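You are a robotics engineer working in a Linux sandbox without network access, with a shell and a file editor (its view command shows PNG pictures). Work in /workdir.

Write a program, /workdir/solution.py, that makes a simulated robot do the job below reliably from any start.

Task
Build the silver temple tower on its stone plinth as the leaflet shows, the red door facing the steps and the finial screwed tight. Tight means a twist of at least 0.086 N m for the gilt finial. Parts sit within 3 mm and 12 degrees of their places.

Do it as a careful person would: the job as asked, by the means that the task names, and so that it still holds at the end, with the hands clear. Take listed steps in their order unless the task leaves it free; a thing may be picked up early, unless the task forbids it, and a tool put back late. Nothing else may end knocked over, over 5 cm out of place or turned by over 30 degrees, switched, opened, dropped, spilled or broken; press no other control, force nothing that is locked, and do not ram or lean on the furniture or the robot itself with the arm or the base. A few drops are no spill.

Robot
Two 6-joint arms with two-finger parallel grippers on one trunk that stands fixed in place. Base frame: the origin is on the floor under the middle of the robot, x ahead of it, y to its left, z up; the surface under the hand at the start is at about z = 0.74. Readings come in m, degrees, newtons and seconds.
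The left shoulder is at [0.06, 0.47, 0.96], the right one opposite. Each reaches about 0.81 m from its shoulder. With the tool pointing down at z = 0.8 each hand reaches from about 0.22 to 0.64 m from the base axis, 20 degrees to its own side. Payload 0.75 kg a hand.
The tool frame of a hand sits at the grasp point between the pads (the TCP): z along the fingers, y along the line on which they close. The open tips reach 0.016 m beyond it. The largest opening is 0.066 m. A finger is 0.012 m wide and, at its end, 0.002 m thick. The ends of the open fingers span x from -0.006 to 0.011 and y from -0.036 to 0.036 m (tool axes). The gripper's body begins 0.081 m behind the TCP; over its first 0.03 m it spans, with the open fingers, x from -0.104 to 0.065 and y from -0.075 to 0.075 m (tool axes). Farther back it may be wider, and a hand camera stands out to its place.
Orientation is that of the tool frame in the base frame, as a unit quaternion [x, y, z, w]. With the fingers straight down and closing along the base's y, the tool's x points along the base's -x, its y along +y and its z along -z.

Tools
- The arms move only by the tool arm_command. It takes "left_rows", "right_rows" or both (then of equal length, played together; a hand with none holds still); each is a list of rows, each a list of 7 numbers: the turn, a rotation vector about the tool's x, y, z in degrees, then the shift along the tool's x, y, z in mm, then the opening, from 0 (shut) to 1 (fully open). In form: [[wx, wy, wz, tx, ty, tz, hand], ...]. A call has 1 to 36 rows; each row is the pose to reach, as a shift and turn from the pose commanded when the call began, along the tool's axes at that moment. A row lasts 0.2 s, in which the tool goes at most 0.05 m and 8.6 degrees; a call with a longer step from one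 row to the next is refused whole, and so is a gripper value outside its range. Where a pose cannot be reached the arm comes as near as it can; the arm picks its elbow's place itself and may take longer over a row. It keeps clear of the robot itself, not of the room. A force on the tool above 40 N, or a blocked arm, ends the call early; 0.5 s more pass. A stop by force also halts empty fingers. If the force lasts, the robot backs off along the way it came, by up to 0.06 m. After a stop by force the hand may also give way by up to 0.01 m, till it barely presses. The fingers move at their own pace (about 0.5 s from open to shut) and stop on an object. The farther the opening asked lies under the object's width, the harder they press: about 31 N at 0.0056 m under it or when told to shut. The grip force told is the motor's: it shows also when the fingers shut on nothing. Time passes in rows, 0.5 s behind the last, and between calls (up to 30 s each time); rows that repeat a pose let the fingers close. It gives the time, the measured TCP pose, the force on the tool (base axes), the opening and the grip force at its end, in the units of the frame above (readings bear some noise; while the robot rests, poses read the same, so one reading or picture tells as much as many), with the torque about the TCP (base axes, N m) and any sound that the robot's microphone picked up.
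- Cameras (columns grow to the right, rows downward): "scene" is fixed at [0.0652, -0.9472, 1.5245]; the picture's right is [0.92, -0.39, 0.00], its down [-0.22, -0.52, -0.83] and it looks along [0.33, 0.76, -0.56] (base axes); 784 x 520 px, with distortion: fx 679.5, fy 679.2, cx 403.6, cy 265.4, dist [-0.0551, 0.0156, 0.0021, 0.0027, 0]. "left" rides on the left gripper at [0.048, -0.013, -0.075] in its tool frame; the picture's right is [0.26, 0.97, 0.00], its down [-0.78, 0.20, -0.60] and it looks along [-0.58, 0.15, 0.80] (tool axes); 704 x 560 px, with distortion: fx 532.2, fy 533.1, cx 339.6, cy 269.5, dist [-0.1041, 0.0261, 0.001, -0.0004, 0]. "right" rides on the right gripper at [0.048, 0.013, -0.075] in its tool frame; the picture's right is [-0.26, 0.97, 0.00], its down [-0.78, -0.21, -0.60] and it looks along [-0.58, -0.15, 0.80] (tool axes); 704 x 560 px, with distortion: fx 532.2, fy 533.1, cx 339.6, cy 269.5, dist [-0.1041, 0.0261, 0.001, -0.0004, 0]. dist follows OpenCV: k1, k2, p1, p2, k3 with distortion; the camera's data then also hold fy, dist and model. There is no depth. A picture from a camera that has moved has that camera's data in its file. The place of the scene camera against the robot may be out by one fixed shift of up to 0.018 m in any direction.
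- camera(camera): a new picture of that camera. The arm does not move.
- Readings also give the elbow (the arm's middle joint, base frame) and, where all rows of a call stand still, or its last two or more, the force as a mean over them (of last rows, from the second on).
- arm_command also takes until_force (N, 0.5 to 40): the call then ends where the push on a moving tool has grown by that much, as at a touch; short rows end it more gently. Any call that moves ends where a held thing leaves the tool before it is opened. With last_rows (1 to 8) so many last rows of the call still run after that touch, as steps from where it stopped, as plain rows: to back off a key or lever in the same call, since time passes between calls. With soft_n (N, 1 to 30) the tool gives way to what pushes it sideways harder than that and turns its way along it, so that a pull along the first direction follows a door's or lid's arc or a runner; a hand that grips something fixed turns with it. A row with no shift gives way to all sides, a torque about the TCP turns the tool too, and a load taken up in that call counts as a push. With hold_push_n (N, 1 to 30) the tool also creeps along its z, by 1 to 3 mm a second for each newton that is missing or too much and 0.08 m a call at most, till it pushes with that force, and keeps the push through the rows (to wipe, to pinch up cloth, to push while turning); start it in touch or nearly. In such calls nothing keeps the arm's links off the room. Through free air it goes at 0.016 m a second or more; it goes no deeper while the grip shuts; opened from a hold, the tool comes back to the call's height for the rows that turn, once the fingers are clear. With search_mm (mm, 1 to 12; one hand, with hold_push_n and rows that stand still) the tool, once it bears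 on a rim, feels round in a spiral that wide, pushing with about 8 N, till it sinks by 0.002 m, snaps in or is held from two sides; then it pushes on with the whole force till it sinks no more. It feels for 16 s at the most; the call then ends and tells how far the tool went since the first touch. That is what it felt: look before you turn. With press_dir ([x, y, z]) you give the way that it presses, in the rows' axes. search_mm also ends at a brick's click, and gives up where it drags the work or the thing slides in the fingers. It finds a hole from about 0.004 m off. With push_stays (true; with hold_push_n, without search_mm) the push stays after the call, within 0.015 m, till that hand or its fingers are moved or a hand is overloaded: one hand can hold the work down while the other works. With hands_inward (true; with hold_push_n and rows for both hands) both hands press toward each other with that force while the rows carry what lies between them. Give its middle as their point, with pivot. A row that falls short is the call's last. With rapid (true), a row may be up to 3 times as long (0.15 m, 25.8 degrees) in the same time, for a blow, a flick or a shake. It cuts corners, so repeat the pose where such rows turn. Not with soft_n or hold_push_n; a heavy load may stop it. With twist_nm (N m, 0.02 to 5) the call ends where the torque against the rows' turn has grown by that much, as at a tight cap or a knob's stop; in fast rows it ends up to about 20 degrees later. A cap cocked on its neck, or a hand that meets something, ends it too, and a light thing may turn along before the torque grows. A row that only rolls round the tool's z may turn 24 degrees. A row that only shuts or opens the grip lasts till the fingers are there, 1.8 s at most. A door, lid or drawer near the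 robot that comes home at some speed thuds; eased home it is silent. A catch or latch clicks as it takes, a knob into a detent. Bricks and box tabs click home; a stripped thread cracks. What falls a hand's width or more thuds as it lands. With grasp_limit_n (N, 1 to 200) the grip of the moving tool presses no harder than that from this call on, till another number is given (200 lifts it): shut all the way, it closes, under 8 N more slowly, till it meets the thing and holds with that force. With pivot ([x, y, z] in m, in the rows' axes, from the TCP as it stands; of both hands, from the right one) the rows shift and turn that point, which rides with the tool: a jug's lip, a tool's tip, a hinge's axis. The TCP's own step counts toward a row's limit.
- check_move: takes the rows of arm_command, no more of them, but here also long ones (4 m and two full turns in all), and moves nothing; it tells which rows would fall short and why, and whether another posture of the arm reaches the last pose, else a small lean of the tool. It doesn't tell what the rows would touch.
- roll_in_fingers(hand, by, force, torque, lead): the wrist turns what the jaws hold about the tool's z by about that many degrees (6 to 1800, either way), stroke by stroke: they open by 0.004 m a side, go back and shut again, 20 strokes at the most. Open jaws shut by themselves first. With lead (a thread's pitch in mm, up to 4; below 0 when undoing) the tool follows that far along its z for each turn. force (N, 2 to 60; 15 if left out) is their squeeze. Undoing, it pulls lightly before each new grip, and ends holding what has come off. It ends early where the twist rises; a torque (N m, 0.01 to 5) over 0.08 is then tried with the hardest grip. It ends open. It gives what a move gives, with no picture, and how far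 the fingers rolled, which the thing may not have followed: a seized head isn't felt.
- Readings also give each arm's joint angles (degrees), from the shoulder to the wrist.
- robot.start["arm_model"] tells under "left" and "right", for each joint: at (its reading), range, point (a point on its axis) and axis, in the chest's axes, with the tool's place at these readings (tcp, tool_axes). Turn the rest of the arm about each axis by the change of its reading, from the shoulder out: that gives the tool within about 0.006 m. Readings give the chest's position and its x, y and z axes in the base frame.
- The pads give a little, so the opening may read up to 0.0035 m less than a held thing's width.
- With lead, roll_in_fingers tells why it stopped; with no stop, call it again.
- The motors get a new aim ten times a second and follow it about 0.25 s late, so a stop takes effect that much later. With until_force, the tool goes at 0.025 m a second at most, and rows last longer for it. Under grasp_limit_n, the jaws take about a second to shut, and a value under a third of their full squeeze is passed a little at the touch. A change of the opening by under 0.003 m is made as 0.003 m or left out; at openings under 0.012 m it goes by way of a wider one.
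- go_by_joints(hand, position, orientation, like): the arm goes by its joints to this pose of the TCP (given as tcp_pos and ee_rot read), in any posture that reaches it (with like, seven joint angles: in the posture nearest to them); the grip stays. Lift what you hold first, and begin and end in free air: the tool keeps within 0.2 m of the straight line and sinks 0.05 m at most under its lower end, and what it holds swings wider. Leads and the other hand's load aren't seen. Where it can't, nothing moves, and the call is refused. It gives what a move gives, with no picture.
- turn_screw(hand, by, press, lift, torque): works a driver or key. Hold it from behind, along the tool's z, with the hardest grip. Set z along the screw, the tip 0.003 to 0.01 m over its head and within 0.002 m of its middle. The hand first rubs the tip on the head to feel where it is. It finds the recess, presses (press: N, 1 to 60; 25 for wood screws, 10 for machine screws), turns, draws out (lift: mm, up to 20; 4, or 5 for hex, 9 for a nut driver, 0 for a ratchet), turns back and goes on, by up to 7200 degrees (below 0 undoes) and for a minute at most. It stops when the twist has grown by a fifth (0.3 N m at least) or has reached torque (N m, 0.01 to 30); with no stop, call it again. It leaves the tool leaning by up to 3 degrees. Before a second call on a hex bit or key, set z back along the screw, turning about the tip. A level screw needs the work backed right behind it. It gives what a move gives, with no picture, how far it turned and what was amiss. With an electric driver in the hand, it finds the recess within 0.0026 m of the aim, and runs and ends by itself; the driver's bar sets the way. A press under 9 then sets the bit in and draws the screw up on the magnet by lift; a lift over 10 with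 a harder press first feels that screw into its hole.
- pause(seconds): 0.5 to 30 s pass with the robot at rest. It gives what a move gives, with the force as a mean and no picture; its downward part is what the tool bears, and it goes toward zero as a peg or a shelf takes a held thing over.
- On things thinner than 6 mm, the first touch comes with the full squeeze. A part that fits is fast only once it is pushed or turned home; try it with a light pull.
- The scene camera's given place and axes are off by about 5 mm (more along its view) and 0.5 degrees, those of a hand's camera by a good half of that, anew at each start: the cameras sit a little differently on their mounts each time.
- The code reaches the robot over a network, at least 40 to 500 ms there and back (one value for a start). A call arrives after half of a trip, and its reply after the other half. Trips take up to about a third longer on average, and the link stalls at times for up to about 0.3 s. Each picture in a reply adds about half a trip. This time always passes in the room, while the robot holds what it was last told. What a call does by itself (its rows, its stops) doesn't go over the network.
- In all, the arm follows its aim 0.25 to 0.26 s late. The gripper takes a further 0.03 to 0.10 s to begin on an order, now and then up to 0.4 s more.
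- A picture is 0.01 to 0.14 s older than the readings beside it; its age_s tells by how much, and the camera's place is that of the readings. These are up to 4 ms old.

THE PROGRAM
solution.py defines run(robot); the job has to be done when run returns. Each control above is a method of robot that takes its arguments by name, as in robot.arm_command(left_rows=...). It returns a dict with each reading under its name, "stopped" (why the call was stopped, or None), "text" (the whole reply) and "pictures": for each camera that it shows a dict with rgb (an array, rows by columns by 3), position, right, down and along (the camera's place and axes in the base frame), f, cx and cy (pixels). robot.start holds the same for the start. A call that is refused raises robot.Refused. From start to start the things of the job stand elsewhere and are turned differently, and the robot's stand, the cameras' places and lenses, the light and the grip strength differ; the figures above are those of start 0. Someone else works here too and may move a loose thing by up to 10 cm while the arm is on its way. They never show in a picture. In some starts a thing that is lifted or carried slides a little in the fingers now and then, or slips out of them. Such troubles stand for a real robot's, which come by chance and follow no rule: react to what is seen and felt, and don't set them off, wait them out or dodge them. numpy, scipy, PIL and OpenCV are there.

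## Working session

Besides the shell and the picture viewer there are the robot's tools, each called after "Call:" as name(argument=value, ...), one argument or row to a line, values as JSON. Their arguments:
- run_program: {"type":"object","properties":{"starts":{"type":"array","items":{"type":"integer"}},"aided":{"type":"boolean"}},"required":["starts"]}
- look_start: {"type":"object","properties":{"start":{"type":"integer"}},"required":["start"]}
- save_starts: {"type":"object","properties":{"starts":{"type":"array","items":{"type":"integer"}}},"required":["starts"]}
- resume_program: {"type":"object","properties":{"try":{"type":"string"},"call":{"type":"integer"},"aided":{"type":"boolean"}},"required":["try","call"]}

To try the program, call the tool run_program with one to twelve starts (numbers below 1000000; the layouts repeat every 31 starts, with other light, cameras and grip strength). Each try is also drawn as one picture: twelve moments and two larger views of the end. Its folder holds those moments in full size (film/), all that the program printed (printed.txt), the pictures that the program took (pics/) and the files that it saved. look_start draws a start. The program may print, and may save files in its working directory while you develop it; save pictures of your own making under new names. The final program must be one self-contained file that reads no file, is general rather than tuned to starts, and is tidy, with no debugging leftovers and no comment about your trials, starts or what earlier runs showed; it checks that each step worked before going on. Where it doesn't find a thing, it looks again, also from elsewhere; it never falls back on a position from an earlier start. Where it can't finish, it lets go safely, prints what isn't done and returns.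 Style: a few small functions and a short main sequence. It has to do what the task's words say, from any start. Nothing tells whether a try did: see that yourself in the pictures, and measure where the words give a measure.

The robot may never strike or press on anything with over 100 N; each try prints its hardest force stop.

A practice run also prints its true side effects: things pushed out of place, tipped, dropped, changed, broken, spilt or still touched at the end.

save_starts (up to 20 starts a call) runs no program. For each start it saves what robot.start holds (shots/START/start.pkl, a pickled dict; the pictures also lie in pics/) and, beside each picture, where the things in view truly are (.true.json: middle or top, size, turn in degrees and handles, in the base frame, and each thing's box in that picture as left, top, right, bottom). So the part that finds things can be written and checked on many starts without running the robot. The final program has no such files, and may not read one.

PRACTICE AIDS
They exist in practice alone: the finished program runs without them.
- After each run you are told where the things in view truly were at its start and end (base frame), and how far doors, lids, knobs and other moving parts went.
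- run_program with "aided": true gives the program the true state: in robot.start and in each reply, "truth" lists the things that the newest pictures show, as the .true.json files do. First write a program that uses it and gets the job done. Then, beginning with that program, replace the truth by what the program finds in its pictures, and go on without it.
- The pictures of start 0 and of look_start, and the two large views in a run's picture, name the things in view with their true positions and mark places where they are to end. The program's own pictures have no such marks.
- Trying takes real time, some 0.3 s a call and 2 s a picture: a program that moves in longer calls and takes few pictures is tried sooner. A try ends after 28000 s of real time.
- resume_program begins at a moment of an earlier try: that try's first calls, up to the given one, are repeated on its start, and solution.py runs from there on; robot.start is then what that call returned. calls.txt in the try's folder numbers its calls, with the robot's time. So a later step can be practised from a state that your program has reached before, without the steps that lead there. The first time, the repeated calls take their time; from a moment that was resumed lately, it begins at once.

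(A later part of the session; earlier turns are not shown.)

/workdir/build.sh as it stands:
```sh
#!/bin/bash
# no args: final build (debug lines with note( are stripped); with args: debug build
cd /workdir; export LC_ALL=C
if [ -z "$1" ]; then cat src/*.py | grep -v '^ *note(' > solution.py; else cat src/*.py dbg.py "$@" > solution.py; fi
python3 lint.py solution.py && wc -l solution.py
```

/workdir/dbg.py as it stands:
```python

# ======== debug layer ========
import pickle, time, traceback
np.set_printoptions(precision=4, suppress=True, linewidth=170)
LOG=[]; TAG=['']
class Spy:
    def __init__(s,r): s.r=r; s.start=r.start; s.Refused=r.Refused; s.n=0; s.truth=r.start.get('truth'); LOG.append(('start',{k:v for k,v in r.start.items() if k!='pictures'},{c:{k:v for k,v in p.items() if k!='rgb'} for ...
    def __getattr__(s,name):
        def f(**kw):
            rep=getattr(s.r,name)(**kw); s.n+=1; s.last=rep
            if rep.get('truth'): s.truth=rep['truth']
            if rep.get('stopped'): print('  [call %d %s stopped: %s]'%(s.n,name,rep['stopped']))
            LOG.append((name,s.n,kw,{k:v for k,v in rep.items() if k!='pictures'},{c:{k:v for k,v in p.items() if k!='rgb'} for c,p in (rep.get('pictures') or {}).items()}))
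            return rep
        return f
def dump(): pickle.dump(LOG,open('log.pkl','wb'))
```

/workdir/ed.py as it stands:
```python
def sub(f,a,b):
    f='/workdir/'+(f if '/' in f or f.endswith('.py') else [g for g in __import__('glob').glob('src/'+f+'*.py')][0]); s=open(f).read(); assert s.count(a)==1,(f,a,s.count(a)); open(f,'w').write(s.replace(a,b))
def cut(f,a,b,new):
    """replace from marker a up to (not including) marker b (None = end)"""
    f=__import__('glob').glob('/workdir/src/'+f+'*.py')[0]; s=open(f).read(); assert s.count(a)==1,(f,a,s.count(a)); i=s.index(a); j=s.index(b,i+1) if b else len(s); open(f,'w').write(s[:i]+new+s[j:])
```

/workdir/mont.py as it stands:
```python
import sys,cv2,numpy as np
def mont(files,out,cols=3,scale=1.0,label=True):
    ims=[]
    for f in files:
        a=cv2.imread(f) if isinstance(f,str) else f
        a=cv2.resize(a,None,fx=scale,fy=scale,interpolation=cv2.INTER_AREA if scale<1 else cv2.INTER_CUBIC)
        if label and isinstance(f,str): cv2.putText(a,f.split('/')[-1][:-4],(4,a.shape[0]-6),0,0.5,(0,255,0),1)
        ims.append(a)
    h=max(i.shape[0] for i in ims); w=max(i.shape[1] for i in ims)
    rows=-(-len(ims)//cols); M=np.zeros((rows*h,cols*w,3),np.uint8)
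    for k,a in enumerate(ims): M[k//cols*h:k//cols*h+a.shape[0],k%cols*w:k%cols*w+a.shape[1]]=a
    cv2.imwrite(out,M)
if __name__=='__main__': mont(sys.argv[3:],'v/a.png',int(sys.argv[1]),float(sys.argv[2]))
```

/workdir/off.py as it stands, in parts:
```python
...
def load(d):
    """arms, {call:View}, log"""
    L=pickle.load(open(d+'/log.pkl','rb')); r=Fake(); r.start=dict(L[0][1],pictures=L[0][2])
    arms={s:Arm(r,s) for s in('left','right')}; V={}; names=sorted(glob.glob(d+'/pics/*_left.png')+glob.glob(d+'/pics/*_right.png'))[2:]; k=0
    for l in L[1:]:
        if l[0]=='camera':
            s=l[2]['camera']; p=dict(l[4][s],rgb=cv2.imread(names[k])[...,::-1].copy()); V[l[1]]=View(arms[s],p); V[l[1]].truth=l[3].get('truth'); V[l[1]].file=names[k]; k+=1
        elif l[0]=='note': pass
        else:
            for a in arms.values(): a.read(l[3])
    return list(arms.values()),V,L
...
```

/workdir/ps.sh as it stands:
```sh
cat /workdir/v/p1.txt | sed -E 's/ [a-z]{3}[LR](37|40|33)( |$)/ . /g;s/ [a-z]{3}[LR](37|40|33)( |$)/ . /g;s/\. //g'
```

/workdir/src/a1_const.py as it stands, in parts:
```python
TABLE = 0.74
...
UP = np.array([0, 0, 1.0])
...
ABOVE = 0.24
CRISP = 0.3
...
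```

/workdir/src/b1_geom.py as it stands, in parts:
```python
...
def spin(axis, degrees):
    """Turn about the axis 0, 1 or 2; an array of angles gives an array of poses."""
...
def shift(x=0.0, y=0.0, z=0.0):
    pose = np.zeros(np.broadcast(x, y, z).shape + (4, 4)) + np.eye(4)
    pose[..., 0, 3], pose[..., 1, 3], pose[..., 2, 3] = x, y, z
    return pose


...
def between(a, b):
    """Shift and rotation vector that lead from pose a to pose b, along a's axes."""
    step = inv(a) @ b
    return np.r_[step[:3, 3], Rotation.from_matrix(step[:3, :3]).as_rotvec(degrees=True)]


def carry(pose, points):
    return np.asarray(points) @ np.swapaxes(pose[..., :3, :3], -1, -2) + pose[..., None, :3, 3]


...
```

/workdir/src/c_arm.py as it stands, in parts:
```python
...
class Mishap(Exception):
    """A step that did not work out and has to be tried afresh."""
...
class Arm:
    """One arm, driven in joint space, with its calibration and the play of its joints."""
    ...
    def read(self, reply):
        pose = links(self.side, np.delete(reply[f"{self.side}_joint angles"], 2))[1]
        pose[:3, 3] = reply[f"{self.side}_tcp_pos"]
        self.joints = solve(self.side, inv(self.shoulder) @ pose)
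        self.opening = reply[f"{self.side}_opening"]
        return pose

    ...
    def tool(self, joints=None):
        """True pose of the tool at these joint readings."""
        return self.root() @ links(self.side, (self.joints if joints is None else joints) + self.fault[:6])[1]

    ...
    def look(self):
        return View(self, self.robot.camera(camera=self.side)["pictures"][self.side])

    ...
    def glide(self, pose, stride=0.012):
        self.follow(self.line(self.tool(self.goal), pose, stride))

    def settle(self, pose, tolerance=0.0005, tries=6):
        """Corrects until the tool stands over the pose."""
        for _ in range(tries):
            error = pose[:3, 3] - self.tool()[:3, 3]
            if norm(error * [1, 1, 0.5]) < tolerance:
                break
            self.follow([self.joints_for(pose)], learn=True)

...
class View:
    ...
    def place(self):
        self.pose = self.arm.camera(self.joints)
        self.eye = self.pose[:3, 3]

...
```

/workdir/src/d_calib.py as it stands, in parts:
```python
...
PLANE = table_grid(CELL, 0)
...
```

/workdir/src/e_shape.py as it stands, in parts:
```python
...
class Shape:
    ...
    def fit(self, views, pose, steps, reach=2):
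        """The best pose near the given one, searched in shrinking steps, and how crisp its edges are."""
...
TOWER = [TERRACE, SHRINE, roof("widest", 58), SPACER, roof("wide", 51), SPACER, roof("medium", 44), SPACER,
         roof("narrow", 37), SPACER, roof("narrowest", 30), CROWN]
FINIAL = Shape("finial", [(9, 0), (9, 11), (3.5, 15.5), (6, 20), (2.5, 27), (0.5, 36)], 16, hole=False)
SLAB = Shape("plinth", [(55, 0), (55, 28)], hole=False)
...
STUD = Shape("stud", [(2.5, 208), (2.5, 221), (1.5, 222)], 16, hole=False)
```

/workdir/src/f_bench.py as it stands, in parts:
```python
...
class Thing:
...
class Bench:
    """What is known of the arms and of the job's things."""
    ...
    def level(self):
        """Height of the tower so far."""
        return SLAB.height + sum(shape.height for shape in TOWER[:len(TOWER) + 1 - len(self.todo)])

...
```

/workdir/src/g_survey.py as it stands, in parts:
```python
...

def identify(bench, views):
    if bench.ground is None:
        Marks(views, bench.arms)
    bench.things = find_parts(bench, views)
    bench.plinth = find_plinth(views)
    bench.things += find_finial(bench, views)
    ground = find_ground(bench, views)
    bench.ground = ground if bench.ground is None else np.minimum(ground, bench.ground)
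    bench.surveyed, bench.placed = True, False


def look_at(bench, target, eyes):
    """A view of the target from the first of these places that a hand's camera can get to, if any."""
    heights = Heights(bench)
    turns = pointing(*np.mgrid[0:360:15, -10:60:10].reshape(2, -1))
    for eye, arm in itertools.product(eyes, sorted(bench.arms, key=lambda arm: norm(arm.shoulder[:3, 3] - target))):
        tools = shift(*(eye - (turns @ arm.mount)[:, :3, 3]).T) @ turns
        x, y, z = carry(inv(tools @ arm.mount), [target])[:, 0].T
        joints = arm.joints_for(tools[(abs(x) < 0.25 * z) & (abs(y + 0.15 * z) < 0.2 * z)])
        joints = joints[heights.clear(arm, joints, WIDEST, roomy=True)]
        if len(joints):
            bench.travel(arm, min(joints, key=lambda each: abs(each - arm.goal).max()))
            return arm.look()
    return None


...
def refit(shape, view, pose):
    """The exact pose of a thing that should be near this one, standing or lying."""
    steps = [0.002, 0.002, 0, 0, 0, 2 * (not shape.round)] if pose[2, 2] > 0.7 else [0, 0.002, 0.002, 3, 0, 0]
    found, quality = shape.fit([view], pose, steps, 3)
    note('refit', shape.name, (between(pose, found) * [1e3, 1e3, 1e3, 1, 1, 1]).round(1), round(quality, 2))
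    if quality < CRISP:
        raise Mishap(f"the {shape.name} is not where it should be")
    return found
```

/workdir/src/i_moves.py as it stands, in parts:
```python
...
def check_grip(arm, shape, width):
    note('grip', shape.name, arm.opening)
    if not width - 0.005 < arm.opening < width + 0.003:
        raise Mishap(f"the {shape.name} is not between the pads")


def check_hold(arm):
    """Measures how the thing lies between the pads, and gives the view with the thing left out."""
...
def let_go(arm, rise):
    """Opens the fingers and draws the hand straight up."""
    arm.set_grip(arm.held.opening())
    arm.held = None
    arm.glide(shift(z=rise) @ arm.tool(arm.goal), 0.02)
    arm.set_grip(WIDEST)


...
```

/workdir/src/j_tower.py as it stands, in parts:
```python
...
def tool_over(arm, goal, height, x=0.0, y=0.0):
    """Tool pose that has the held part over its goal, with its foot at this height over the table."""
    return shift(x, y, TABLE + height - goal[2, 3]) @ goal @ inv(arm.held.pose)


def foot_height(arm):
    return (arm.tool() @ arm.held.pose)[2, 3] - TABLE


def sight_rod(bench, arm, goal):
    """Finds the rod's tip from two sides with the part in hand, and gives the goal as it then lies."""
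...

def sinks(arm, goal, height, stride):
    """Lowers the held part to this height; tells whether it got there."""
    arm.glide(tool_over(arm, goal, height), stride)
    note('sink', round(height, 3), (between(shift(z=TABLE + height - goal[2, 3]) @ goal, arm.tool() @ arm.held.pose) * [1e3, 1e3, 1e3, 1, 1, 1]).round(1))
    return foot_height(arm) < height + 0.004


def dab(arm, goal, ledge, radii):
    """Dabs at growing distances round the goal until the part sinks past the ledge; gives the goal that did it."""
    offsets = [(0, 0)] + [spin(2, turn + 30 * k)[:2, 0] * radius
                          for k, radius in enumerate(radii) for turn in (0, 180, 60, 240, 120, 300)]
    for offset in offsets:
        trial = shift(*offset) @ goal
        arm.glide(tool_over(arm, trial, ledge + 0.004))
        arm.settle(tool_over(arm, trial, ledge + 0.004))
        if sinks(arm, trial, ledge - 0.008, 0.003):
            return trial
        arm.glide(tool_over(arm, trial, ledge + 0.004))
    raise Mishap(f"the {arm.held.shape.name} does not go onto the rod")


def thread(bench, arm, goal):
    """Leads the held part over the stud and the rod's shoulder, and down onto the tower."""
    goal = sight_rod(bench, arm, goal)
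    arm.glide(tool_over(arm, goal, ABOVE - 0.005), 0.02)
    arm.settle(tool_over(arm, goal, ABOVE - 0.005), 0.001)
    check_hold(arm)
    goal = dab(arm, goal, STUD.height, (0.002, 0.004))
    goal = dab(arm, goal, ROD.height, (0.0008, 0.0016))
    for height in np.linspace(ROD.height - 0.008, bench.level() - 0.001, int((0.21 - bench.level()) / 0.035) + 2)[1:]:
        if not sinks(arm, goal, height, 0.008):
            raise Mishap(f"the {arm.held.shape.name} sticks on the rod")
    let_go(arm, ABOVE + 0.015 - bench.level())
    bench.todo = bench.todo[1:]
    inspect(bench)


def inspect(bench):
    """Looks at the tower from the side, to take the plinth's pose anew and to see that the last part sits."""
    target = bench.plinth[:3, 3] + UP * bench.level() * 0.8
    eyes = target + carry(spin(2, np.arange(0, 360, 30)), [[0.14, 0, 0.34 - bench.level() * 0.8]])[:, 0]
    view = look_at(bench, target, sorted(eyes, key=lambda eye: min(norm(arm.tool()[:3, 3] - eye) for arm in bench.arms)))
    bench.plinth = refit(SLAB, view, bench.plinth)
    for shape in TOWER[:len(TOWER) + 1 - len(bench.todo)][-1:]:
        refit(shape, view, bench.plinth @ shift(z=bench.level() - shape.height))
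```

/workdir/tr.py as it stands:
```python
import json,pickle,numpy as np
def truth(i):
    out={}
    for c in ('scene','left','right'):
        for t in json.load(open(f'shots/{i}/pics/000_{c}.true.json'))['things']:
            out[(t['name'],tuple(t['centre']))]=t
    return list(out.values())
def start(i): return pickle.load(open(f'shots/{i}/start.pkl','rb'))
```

View /workdir/v/a.png

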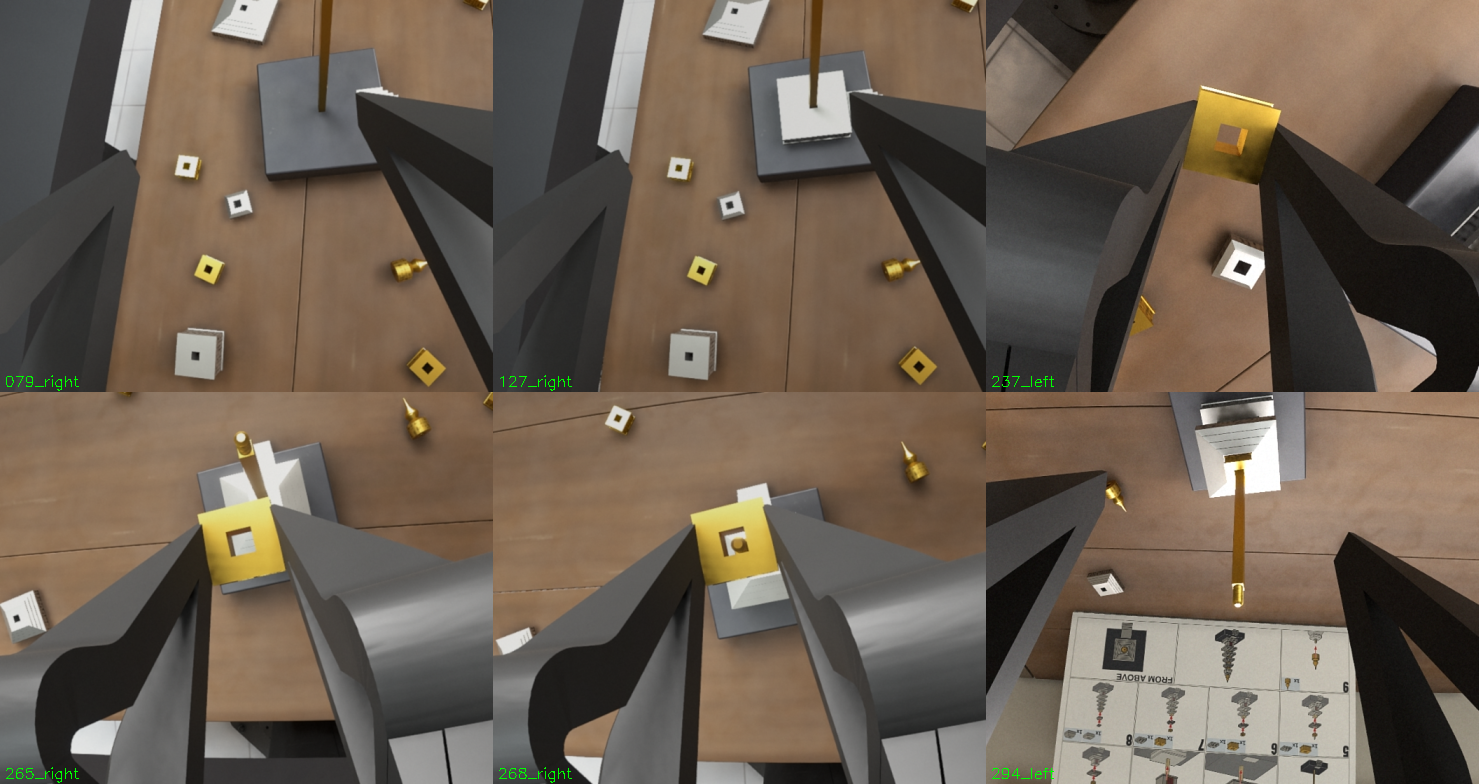

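```bash
cd /workdir
python3 - <<'E'
from ed import *
cut('j_','def sinks','def dab','''def sinks(arm, goal, height, stride=0.003):
    """Lowers the held part to this height, with one more push if it lags; tells whether it got there."""
    arm.glide(tool_over(arm, goal, height), stride)
    if foot_height(arm) > height + 0.003:
        arm.glide(tool_over(arm, goal, height - 0.005))
    note('sink', round(height, 3), (between(shift(z=TABLE + height - goal[2, 3]) @ goal, arm.tool() @ arm.held.pose) * [1e3, 1e3, 1e3, 1, 1, 1]).round(1))
    return foot_height(arm) < height + 0.005


''')
sub('j_','if sinks(arm, trial, ledge - 0.008, 0.003):','if sinks(arm, trial, ledge - 0.008):')
cut('j_','    let_go(arm, ABOVE + 0.015',None,'''    let_go(arm, ABOVE + 0.015 - bench.level())
    if not sits(bench, [inspect(bench)]):
        raise Mishap(f"the {bench.todo[0].name} is not to be seen on the tower")
    bench.todo = bench.todo[1:]


def inspect(bench):
    """Looks at the tower from above and aside, takes the plinth's pose anew, and gives the view."""
    eyes = carry(bench.plinth @ spin(2, np.arange(15, 360, 30)), [[0.12, 0, 0.37], [0.17, 0, 0.34]])
    eyes = eyes[np.argsort([min(norm(arm.tool()[:3, 3] - eye) for arm in bench.arms) for eye in eyes[:, 0]])]
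    view = look_at(bench, bench.plinth[:3, 3] + UP * bench.level() * 0.6, np.vstack([eyes[:, 0], eyes[:, 1]]))
    if view is None:
        raise Mishap("the tower cannot be looked at")
    bench.plinth = refit(SLAB, view, bench.plinth)
    return view

''')
sub('g_','(abs(x) < 0.25 * z) & (abs(y + 0.15 * z) < 0.2 * z)','np.hypot(x, y + 0.12 * z) < 0.12 * z')
sub('g_','def identify','''def sits(bench, views):
    """Whether the views show the part whose turn it is on the tower."""
    shape = bench.todo[0]
    steps = [0.0006, 0.0006, 0.0005, 0, 0, 2 * (not shape.round)]
    pose, quality = shape.fit(views, bench.plinth @ shift(z=bench.level()), steps, 1)
    note('sits', shape.name, (between(bench.plinth @ shift(z=bench.level()), pose) * [1e3, 1e3, 1e3, 1, 1, 1]).round(1), round(quality, 2))
    return quality > CRISP


def identify''')
sub('g_','    if quality < CRISP:\n','    if quality < (0.1 if shape is SLAB else CRISP):\n')
sub('i_',"    note('grip', shape.name, arm.opening)\n","")
sub('i_','''f"the {shape.name} is not between the pads")''','''f"the {shape.name} is not between the pads, which are {arm.opening * 1000:.0f} mm apart")''')
E
cat > src/k_finial.py <<'E'

# ---------------------------------------------------------------- screwing the finial on

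def screw_on(bench, arm, goal):
    goal = sight_rod(bench, arm, goal)
    arm.glide(tool_over(arm, goal, ABOVE - 0.005), 0.02)
    arm.settle(tool_over(arm, goal, ABOVE - 0.005), 0.001)
    check_hold(arm)
    note('finial in tool', arm.held.pose.round(4))
    arm.glide(tool_over(arm, goal, STUD.height + 0.004))
    arm.settle(tool_over(arm, goal, STUD.height + 0.004))
    checkpoint(bench, goal)
    sinks(arm, goal, STUD.height - 0.004)
    for _ in range(6):
        reply = bench.robot.roll_in_fingers(hand=arm.side, by=1080, force=15, torque=0.12, lead=0.8)
        arm.read(reply)
        note('rolled', reply['text'][-260:], (between(goal, arm.tool() @ arm.held.pose) * [1e3, 1e3, 1e3, 1, 1, 1]).round(1))
        arm.look()
    bench.todo = []

E
cat > tdbg.py <<'E'
import base64
def note(*a): print('%4d'%SPY[0].n,*a)
SPY=[]; STATES={}; RESUME=None; KINDS={k.name:k for k in TOWER+[FINIAL]}
def pack(t): return t and (t.shape.name,t.pose,t.door_known)
def unpack(t): return t and Thing(KINDS[t[0]],t[1],t[2])
def checkpoint(B,extra=None):
    s={k:v for k,v in vars(B).items() if k not in('robot','arms','things','todo')}
    if B.ground is not None: s['ground']=__import__('zlib').compress(B.ground.tobytes())
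    STATES[SPY[0].n]=copy.deepcopy(dict(bench=s,things=[pack(t) for t in B.things],todo=len(B.todo),extra=extra,arms=[{k:(pack(v) if k=='held' else v) for k,v in vars(a).items() if k!='robot'} for a in B.arms]))
def restore(robot,S):
    B=Bench.__new__(Bench); vars(B).update(S['bench']); B.robot=robot; B.things=[unpack(t) for t in S['things']]; B.todo=(TOWER+[FINIAL])[13-S['todo']:]; B.arms=[]
    if B.ground is not None: B.ground=np.frombuffer(__import__('zlib').decompress(B.ground),np.float32).reshape(PLANE.shape[:2]).copy()
    for d in S['arms']:
        a=Arm.__new__(Arm); vars(a).update(d); a.held=unpack(a.held); a.robot=robot; B.arms.append(a)
    return B
_advance=advance
def advance(B): checkpoint(B); _advance(B)
_run=run
def run(robot):
    robot=Spy(robot); SPY.append(robot)
    try:
        if RESUME: S=pickle.loads(base64.b64decode(RESUME)); resumed(restore(robot,S),S['extra'])
        else: _run(robot)
    except Exception as e: print('CRASH',traceback.format_exc(limit=-3))
    finally: dump(); pickle.dump(STATES,open('states.pkl','wb'))
E
sed -i 's/^class Spy:/class Spy:/; s/for c,p in r.start\[.pictures.\].items()/for c,p in (r.start.get("pictures") or {}).items()/' dbg.py
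cat > res.sh <<'E'
#!/bin/bash
# res.sh RUN CALL [file defining resumed(B,extra)] : debug build that goes on from a checkpoint
cd /workdir; python3 -c "
import pickle,base64;S=pickle.load(open('runs/$1/states.pkl','rb'));k=max(c for c in S if c<=$2);print('call',k);open('v/resume.py','w').write('RESUME=%r\ndef resumed(B,extra): work(B)\n'%base64.b64encode(pickle.dumps(S[k])))"
./build.sh tdbg.py v/resume.py $3
E
chmod +x res.sh; ./build.sh tdbg.py
```

```text
UNDEFINED resumed in run 1251
1254 solution.py
```

Call:
run_program(
  starts=[0,28],
)

```text
start 0: the program ran to its end; ended at 568 s after 293 calls; force stops 0; side effects: none; picture: runs/017_start0/film.png
truly, at the start (base frame, m): stone plinth middle [0.417, 0.02, 0.851], turned 99.0 degrees; silver terrace middle [0.539, 0.017, 0.747], turned -13.0 degrees; silver shrine room middle [0.292, -0.177, 0.755], turned -87.0 degrees; widest silver roof middle [0.3, 0.16, 0.748], turned -104.0 degrees; gilt spacer middle [0.257, -0.011, 0.745], turned -95.0 degrees; wide silver roof middle [0.533, -0.24, 0.748], turned -129.0 degrees; gilt spacer middle [0.534, 0.178, 0.745], turned 150.0 degrees; medium silver roof middle [0.307, 0.303, 0.748], turned -74.0 degrees; gilt spacer middle [0.29, -0.106, 0.745], turned 72.0 degrees; narrow silver roof middle [0.604, -0.133, 0.748], turned 16.0 degrees; gilt spacer middle [0.479, -0.168, 0.745], turned 140.0 degrees; narrowest silver roof middle [0.355, -0.276, 0.748], turned 144.0 degrees; silver crown block middle [0.311, -0.044, 0.745], turned 19.0 degrees; gilt finial middle [0.467, -0.088, 0.749], turned 21.0 degrees; red polish stick middle [0.259, -0.42, 0.767], turned -100.0 degrees
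truly, at the end (base frame, m): stone plinth middle [0.391, 0.044, 0.851], turned 99.0 degrees; silver terrace middle [0.382, 0.042, 0.775], turned 9.0 degrees; silver shrine room middle [0.381, 0.043, 0.797], turned 99.0 degrees; widest silver roof middle [0.382, 0.042, 0.82], turned -82.0 degrees; gilt spacer middle [0.381, 0.042, 0.834], turned 9.0 degrees; wide silver roof middle [0.537, -0.248, 0.748], turned -153.0 degrees; gilt spacer middle [0.534, 0.178, 0.745], turned 150.0 degrees; medium silver roof middle [0.307, 0.303, 0.748], turned -74.0 degrees; gilt spacer middle [0.29, -0.106, 0.745], turned 72.0 degrees; narrow silver roof middle [0.604, -0.133, 0.748], turned 16.0 degrees; gilt spacer middle [0.479, -0.168, 0.745], turned 140.0 degrees; narrowest silver roof middle [0.355, -0.276, 0.748], turned 144.0 degrees; silver crown block middle [0.311, -0.044, 0.745], turned 19.0 degrees; gilt finial middle [0.467, -0.088, 0.749], turned 21.0 degrees; yellow calico mop middle [0.325, -0.405, 0.748], turned -90.0 degrees; duster middle [0.466, -0.511, 0.758], its own corners [[0.551, -0.454, 0.744], [0.538, -0.532, 0.766], [0.374, -0.563, 0.744], [0.419, -0.432, 0.741]], 26% lying open
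 [-0.6  0.1  1.1  0.   0.9  0. ] 0.82
 180 held [ 0.2  0.  -3.8  0.  -1.6 -0. ] 0.77
 182 held [-0.  0.  0.  0.  0.  0.] 0.89
 182 rod [-0.052  0.019] [ 0.028 -0.048] [0.9 0.1] 0.9
 190 held [-0. -0.  0. -0.  0. -0.] 0.83
 196 sink 0.214 [-0.2  1.1 -2.1 -0.2 -0.3 -0.2]
 204 sink 0.2 [-0.   0.6  0.3 -0.  -0.  -0.2]
 205 sink 0.168 [ 0.2  0.4  0.   0.1 -0.  -0.6]
 206 sink 0.135 [ 0.   0.8  0.  -0.   0.  -0.3]
 207 sink 0.103 [-0.   0.4  0.2  0.  -0.2 -0.4]
 208 sink 0.071 [-0.5  0.3  1.4  0.1  0.2 -0.6]
 213 refit plinth [-0.4  0.6  0.   0.   0.   0.5] 0.69
 213 sits widest roof [ 0.  -0.6  0.5  0.   0.  -1. ] 1.24
 213 MOVE spacer left tilt 15 0 [ 0.256 -0.009  0.746] -> [0.245 0.005 0.74 ]
 215 refit spacer [0.5 0.  0.  0.  0.  0.5] 1.63
 218 at grasp [ 0.4  0.1 -0.1  0.  -0.1 -0.1]
 223 held [ 0.5  0.   0.8  0.  -2.5  0. ] 0.78
 230 MOVE spacer right tilt 37 0 [0.245 0.005 0.746] -> [0.381 0.044 0.829]
 235 refit spacer [ 0.  -0.2  0.   0.   0.  -0.4] 1.74
 240 at grasp [-0.4  0.2 -0.5 -0.1 -0.3  0. ]
 243 held [-1.4 -0.6  0.1  0.   1.6  0. ] 1.42
 248 held [ 0.3  0.   0.4 -0.  -1.4 -0. ] 1.21
 250 held [-0.   0.   0.1 -0.   0.6  0. ] 1.01
 250 rod [0.025 0.   ] [-0.035  0.   ] [-0.1  0.1] 0.99
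 252 held [ 0.   0.   0.4 -0.  -0.1 -0. ] 1.1
 260 sink 0.214 [-0.2  0.   0.7 -0.1 -0.3 -0.3]
 268 sink 0.2 [-0.9 -0.2  0.5 -0.2 -0.  -0.2]
 269 sink 0.172 [-0.9 -0.6  0.5 -0.1 -0.  -0.2]
 270 sink 0.144 [-0.8 -0.3 -0.  -0.  -0.  -0.2]
 271 sink 0.116 [-0.7 -0.4  0.2 -0.1  0.1 -0.1]
 272 sink 0.088 [-0.9 -0.4  1.6 -0.2  0.3 -0.2]
 279 refit plinth [-0.9 -0.6  0.   0.   0.  -0.1] 0.66
 279 sits spacer [ 0.5  0.6 -0.9  0.   0.  -0. ] 0.73
 279 MOVE wide roof right tilt 37 0 [ 0.532 -0.239  0.748] -> [0.381 0.044 0.84 ]
 283 refit wide roof [0.1 0.7 0.  0.  0.  0.1] 1.43
 291 at grasp [ 0.2 -0.8 -0.2  0.  -0.2  0.2]
  [call 293 arm_command stopped: stopped in row 7 (right hand): the held thing left the tool; the commanded pose is now the measured one]
CRASH Traceback (most recent call last):
  File "solution.py", line 242, in glide
    self.follow(self.line(self.tool(self.goal), pose, stride))
    ~~~~~~~~~~~^^^^^^^^^^^^^^^^^^^^^^^^^^^^^^^^^^^^^^^^^^^^^^^
  File "solution.py", line 222, in follow
    self.send(aims[first:first + 20])
    ~~~~~~~~~^^^^^^^^^^^^^^^^^^^^^^^^
  File "solution.py", line 199, in send
    raise Mishap(reply["stopped"])
<run_path>.Mishap: stopped in row 7 (right hand): the held thing left the tool; the commanded pose is now the measured one

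start 28: the program ran to its end; ended at 330 s after 168 calls; force stops 0; side effects: tw roof is still touched; picture: runs/017_start28/film.png
truly, at the start (base frame, m): stone plinth middle [0.396, 0.065, 0.851], turned 171.0 degrees; silver terrace middle [0.513, -0.27, 0.747], turned -161.0 degrees; silver shrine room middle [0.256, 0.119, 0.755], turned -153.0 degrees; widest silver roof middle [0.54, 0.041, 0.748], turned 131.0 degrees; gilt spacer middle [0.341, -0.055, 0.745], turned 76.0 degrees; wide silver roof middle [0.475, -0.158, 0.748], turned 49.0 degrees; gilt spacer middle [0.535, 0.168, 0.745], turned 39.0 degrees; medium silver roof middle [0.401, -0.06, 0.748], turned 90.0 degrees; gilt spacer middle [0.477, -0.09, 0.745], turned 102.0 degrees; narrow silver roof middle [0.558, -0.177, 0.748], turned -110.0 degrees; gilt spacer middle [0.304, 0.179, 0.745], turned -166.0 degrees; narrowest silver roof middle [0.266, -0.31, 0.748], turned -156.0 degrees; silver crown block middle [0.393, -0.211, 0.745], turned 80.0 degrees; gilt finial middle [0.3, -0.184, 0.749], turned 82.0 degrees; yellow calico mop middle [0.325, -0.405, 0.748], turned -90.0 degrees; red polish stick middle [0.259, -0.42, 0.767], turned -100.0 degrees
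truly, at the end (base frame, m): stone plinth middle [0.396, 0.065, 0.851], turned 171.0 degrees; silver terrace middle [0.395, 0.056, 0.775], turned 171.0 degrees; silver shrine room middle [0.395, 0.055, 0.797], turned 170.0 degrees; widest silver roof middle [0.514, 0.085, 0.792], turned 108.0 degrees; gilt spacer middle [0.341, -0.055, 0.745], turned 76.0 degrees; wide silver roof middle [0.475, -0.158, 0.748], turned 49.0 degrees; medium silver roof middle [0.401, -0.06, 0.748], turned 90.0 degrees; gilt spacer middle [0.477, -0.09, 0.745], turned 102.0 degrees; narrow silver roof middle [0.558, -0.177, 0.748], turned -110.0 degrees; gilt spacer middle [0.304, 0.179, 0.745], turned -166.0 degrees; narrowest silver roof middle [0.266, -0.31, 0.748], turned -156.0 degrees; silver crown block middle [0.393, -0.211, 0.745], turned 80.0 degrees; gilt finial middle [0.3, -0.184, 0.749], turned 82.0 degrees; leaflet middle [0.739, -0.069, 0.873], turned -95.0 degrees; red polish stick middle [0.259, -0.42, 0.767], turned -100.0 degrees; blue polish stick middle [0.259, -0.484, 0.767], turned -93.0 degrees
[ 0.6  0.3  0.   0.   0.  -0.2] 1.73
  54 at grasp [-1.2 -0.4  0.7  0.2 -0.2 -0.1]
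  57 held [-1.2  2.1  2.8  2.4 -0.  -0. ] 1.08
  60 held [-0.  -0.4  0.5 -2.5 -0.  -0. ] 1.45
  62 held [ 0.  0.  0. -0.  0. -0.] 1.45
  62 rod [0.028 0.048] [-0.052 -0.019] [0.5 0.7] 0.84
  67 held [-0.  0.  0.  0.  0.  0.] 1.43
  75 sink 0.214 [-0.4  0.8 -2.   0.2  0.  -0.3]
  83 sink 0.2 [-0.5  1.4 -1.5 -0.1 -0.  -0. ]
  84 sink 0.171 [-0.6  0.6 -2.2  0.2 -0.   0. ]
  85 sink 0.142 [-0.5  0.5 -0.7  0.2 -0.2 -0.1]
  86 sink 0.113 [-0.5  1.  -2.8  0.   0.2  0.1]
  87 sink 0.085 [-0.5  0.9 -2.1  0.   0.  -0.1]
  88 sink 0.056 [-0.3  0.7 -1.9  0.  -0.1 -0.2]
  89 sink 0.027 [-0.2  1.4  2.6  0.3 -0.3 -0. ]
  94 refit plinth [ 0.3  0.6  0.   0.   0.  -0.1] 0.63
  94 sits terrace [-0.3  0.1  0.9  0.   0.  -0.4] 1.1
  98 refit shrine room [-0.2  0.3  0.   0.   0.  -0.9] 0.62
  98 door 3 -0.02 -63
 100 refit shrine room [-0.2 -0.1  0.   0.   0.  -0.4] 1.15
 100 door 2 0.35 -153
 100 MOVE shrine room right tilt 37 0 [0.26  0.119 0.755] -> [0.399 0.055 0.782]
 104 refit shrine room [-0.1  0.1  0.   0.   0.  -0.1] 1.6
 111 at grasp [ 0.  -0.8  0.5  0.   0.1  0.1]
 114 held [ 1.3 -0.7  1.6 -0.6  0.   0. ] 1.5
 117 held [ 0.   0.2 -0.2  0.6 -0.   0. ] 1.42
 119 held [-0.  -0.3 -0.1 -0.6 -0.   0. ] 1.51
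 119 rod [0.013 0.022] [-0.034 -0.029] [-0.6 -0.3] 1.26
 123 held [0.  0.3 0.1 0.6 0.  0. ] 1.41
 131 sink 0.214 [ 1.7 -1.1 -1.5 -0.  -0.2  0.2]
 139 sink 0.2 [ 0.5 -1.1  2.5 -0.3  0.  -0.2]
 140 sink 0.168 [-0.3 -1.6  0.5 -0.3  0.2 -0.2]
 141 sink 0.136 [-0.4 -1.5 -0.  -0.1 -0.1 -0. ]
 142 sink 0.105 [-0.4 -2.3  0.3 -0.  -0.1 -0.2]
 143 sink 0.073 [-0.2 -1.5  1.4 -0.2 -0.2 -0. ]
 145 sink 0.041 [-0.6 -2.1  2.5 -0.8 -0.1 -0.3]
 150 refit plinth [-0.5  0.1  0.   0.   0.   0.5] 0.6
 150 sits shrine room [-0.5 -0.1 -0.8  0.   0.  -0.8] 0.34
 150 MOVE widest roof left tilt 20 0 [0.544 0.039 0.748] -> [0.52 0.08 0.74]
 155 refit widest roof [ 0.  -0.5  0.   0.   0.   0.2] 0.79
 164 at grasp [-0.   0.2 -0.6 -0.   0.  -0.1]
 168 held [ 0.3 -0.4 -0.6  5.   0.  -0. ] 0.22
CRASH Traceback (most recent call last):
  File "solution.py", line 1170, in carry_out
    set_down(bench, move.arm, move.goal)
    ~~~~~~~~^^^^^^^^^^^^^^^^^^^^^^^^^^^^
  File "solution.py", line 962, in set_down
    check_hold(arm)
    ~~~~~~~~~~^^^^^
  File "solution.py", line 928, in check_hold
    raise Mishap(f"the {held.shape.name} has shifted in the fingers")
<run_path>.Mishap: the widest roof has shifted in the fingers
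```

```bash
cd /workdir; cat >> off.py <<'E'
def full(d):
    """calibrated views of a tdbg run, and its states"""
    arms,V,L=load(d); S=pickle.load(open(d+'/states.pkl','rb')); last=S[max(S)]
    for a,s in zip(arms,last['arms']): a.fault=s['fault']
    for v in V.values(): v.place()
    return arms,V,L,S
E
cat > show.py <<'E'
"""show.py scale cols run:call ... -> v/a.png (raw pictures by call number)"""
import sys,pickle,glob,cv2,numpy as np
sc,cols=float(sys.argv[1]),int(sys.argv[2]); ims=[]
for a in sys.argv[3:]:
    d,cs=a.split(':'); d=glob.glob('runs/'+d)[0]; L=pickle.load(open(d+'/log.pkl','rb')); names=sorted(glob.glob(d+'/pics/*_left.png')+glob.glob(d+'/pics/*_right.png'),key=lambda f:int(f.split('/')[-1].split('_')[0])); cams=[l[1] for l in L[1:] if l[0]=='camera']; names=names[len(names)-len(cams):]
    for c in cs.split(','):
        k=max(i for i,x in enumerate(cams) if x<=int(c)); im=cv2.resize(cv2.imread(names[k]),None,fx=sc,fy=sc,interpolation=cv2.INTER_AREA); cv2.putText(im,d[5:]+':'+str(cams[k]),(4,16),0,.5,(0,255,0),1); ims.append(im)
ims+=[ims[0]*0]*(-len(ims)%cols); cv2.imwrite('v/a.png',np.vstack([np.hstack(ims[k:k+cols]) for k in range(0,len(ims),cols)]))
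E
python3 show.py 0.75 3 017_start28:150,155,168 017_start0:177,180,213
```

```text
(no output)
```

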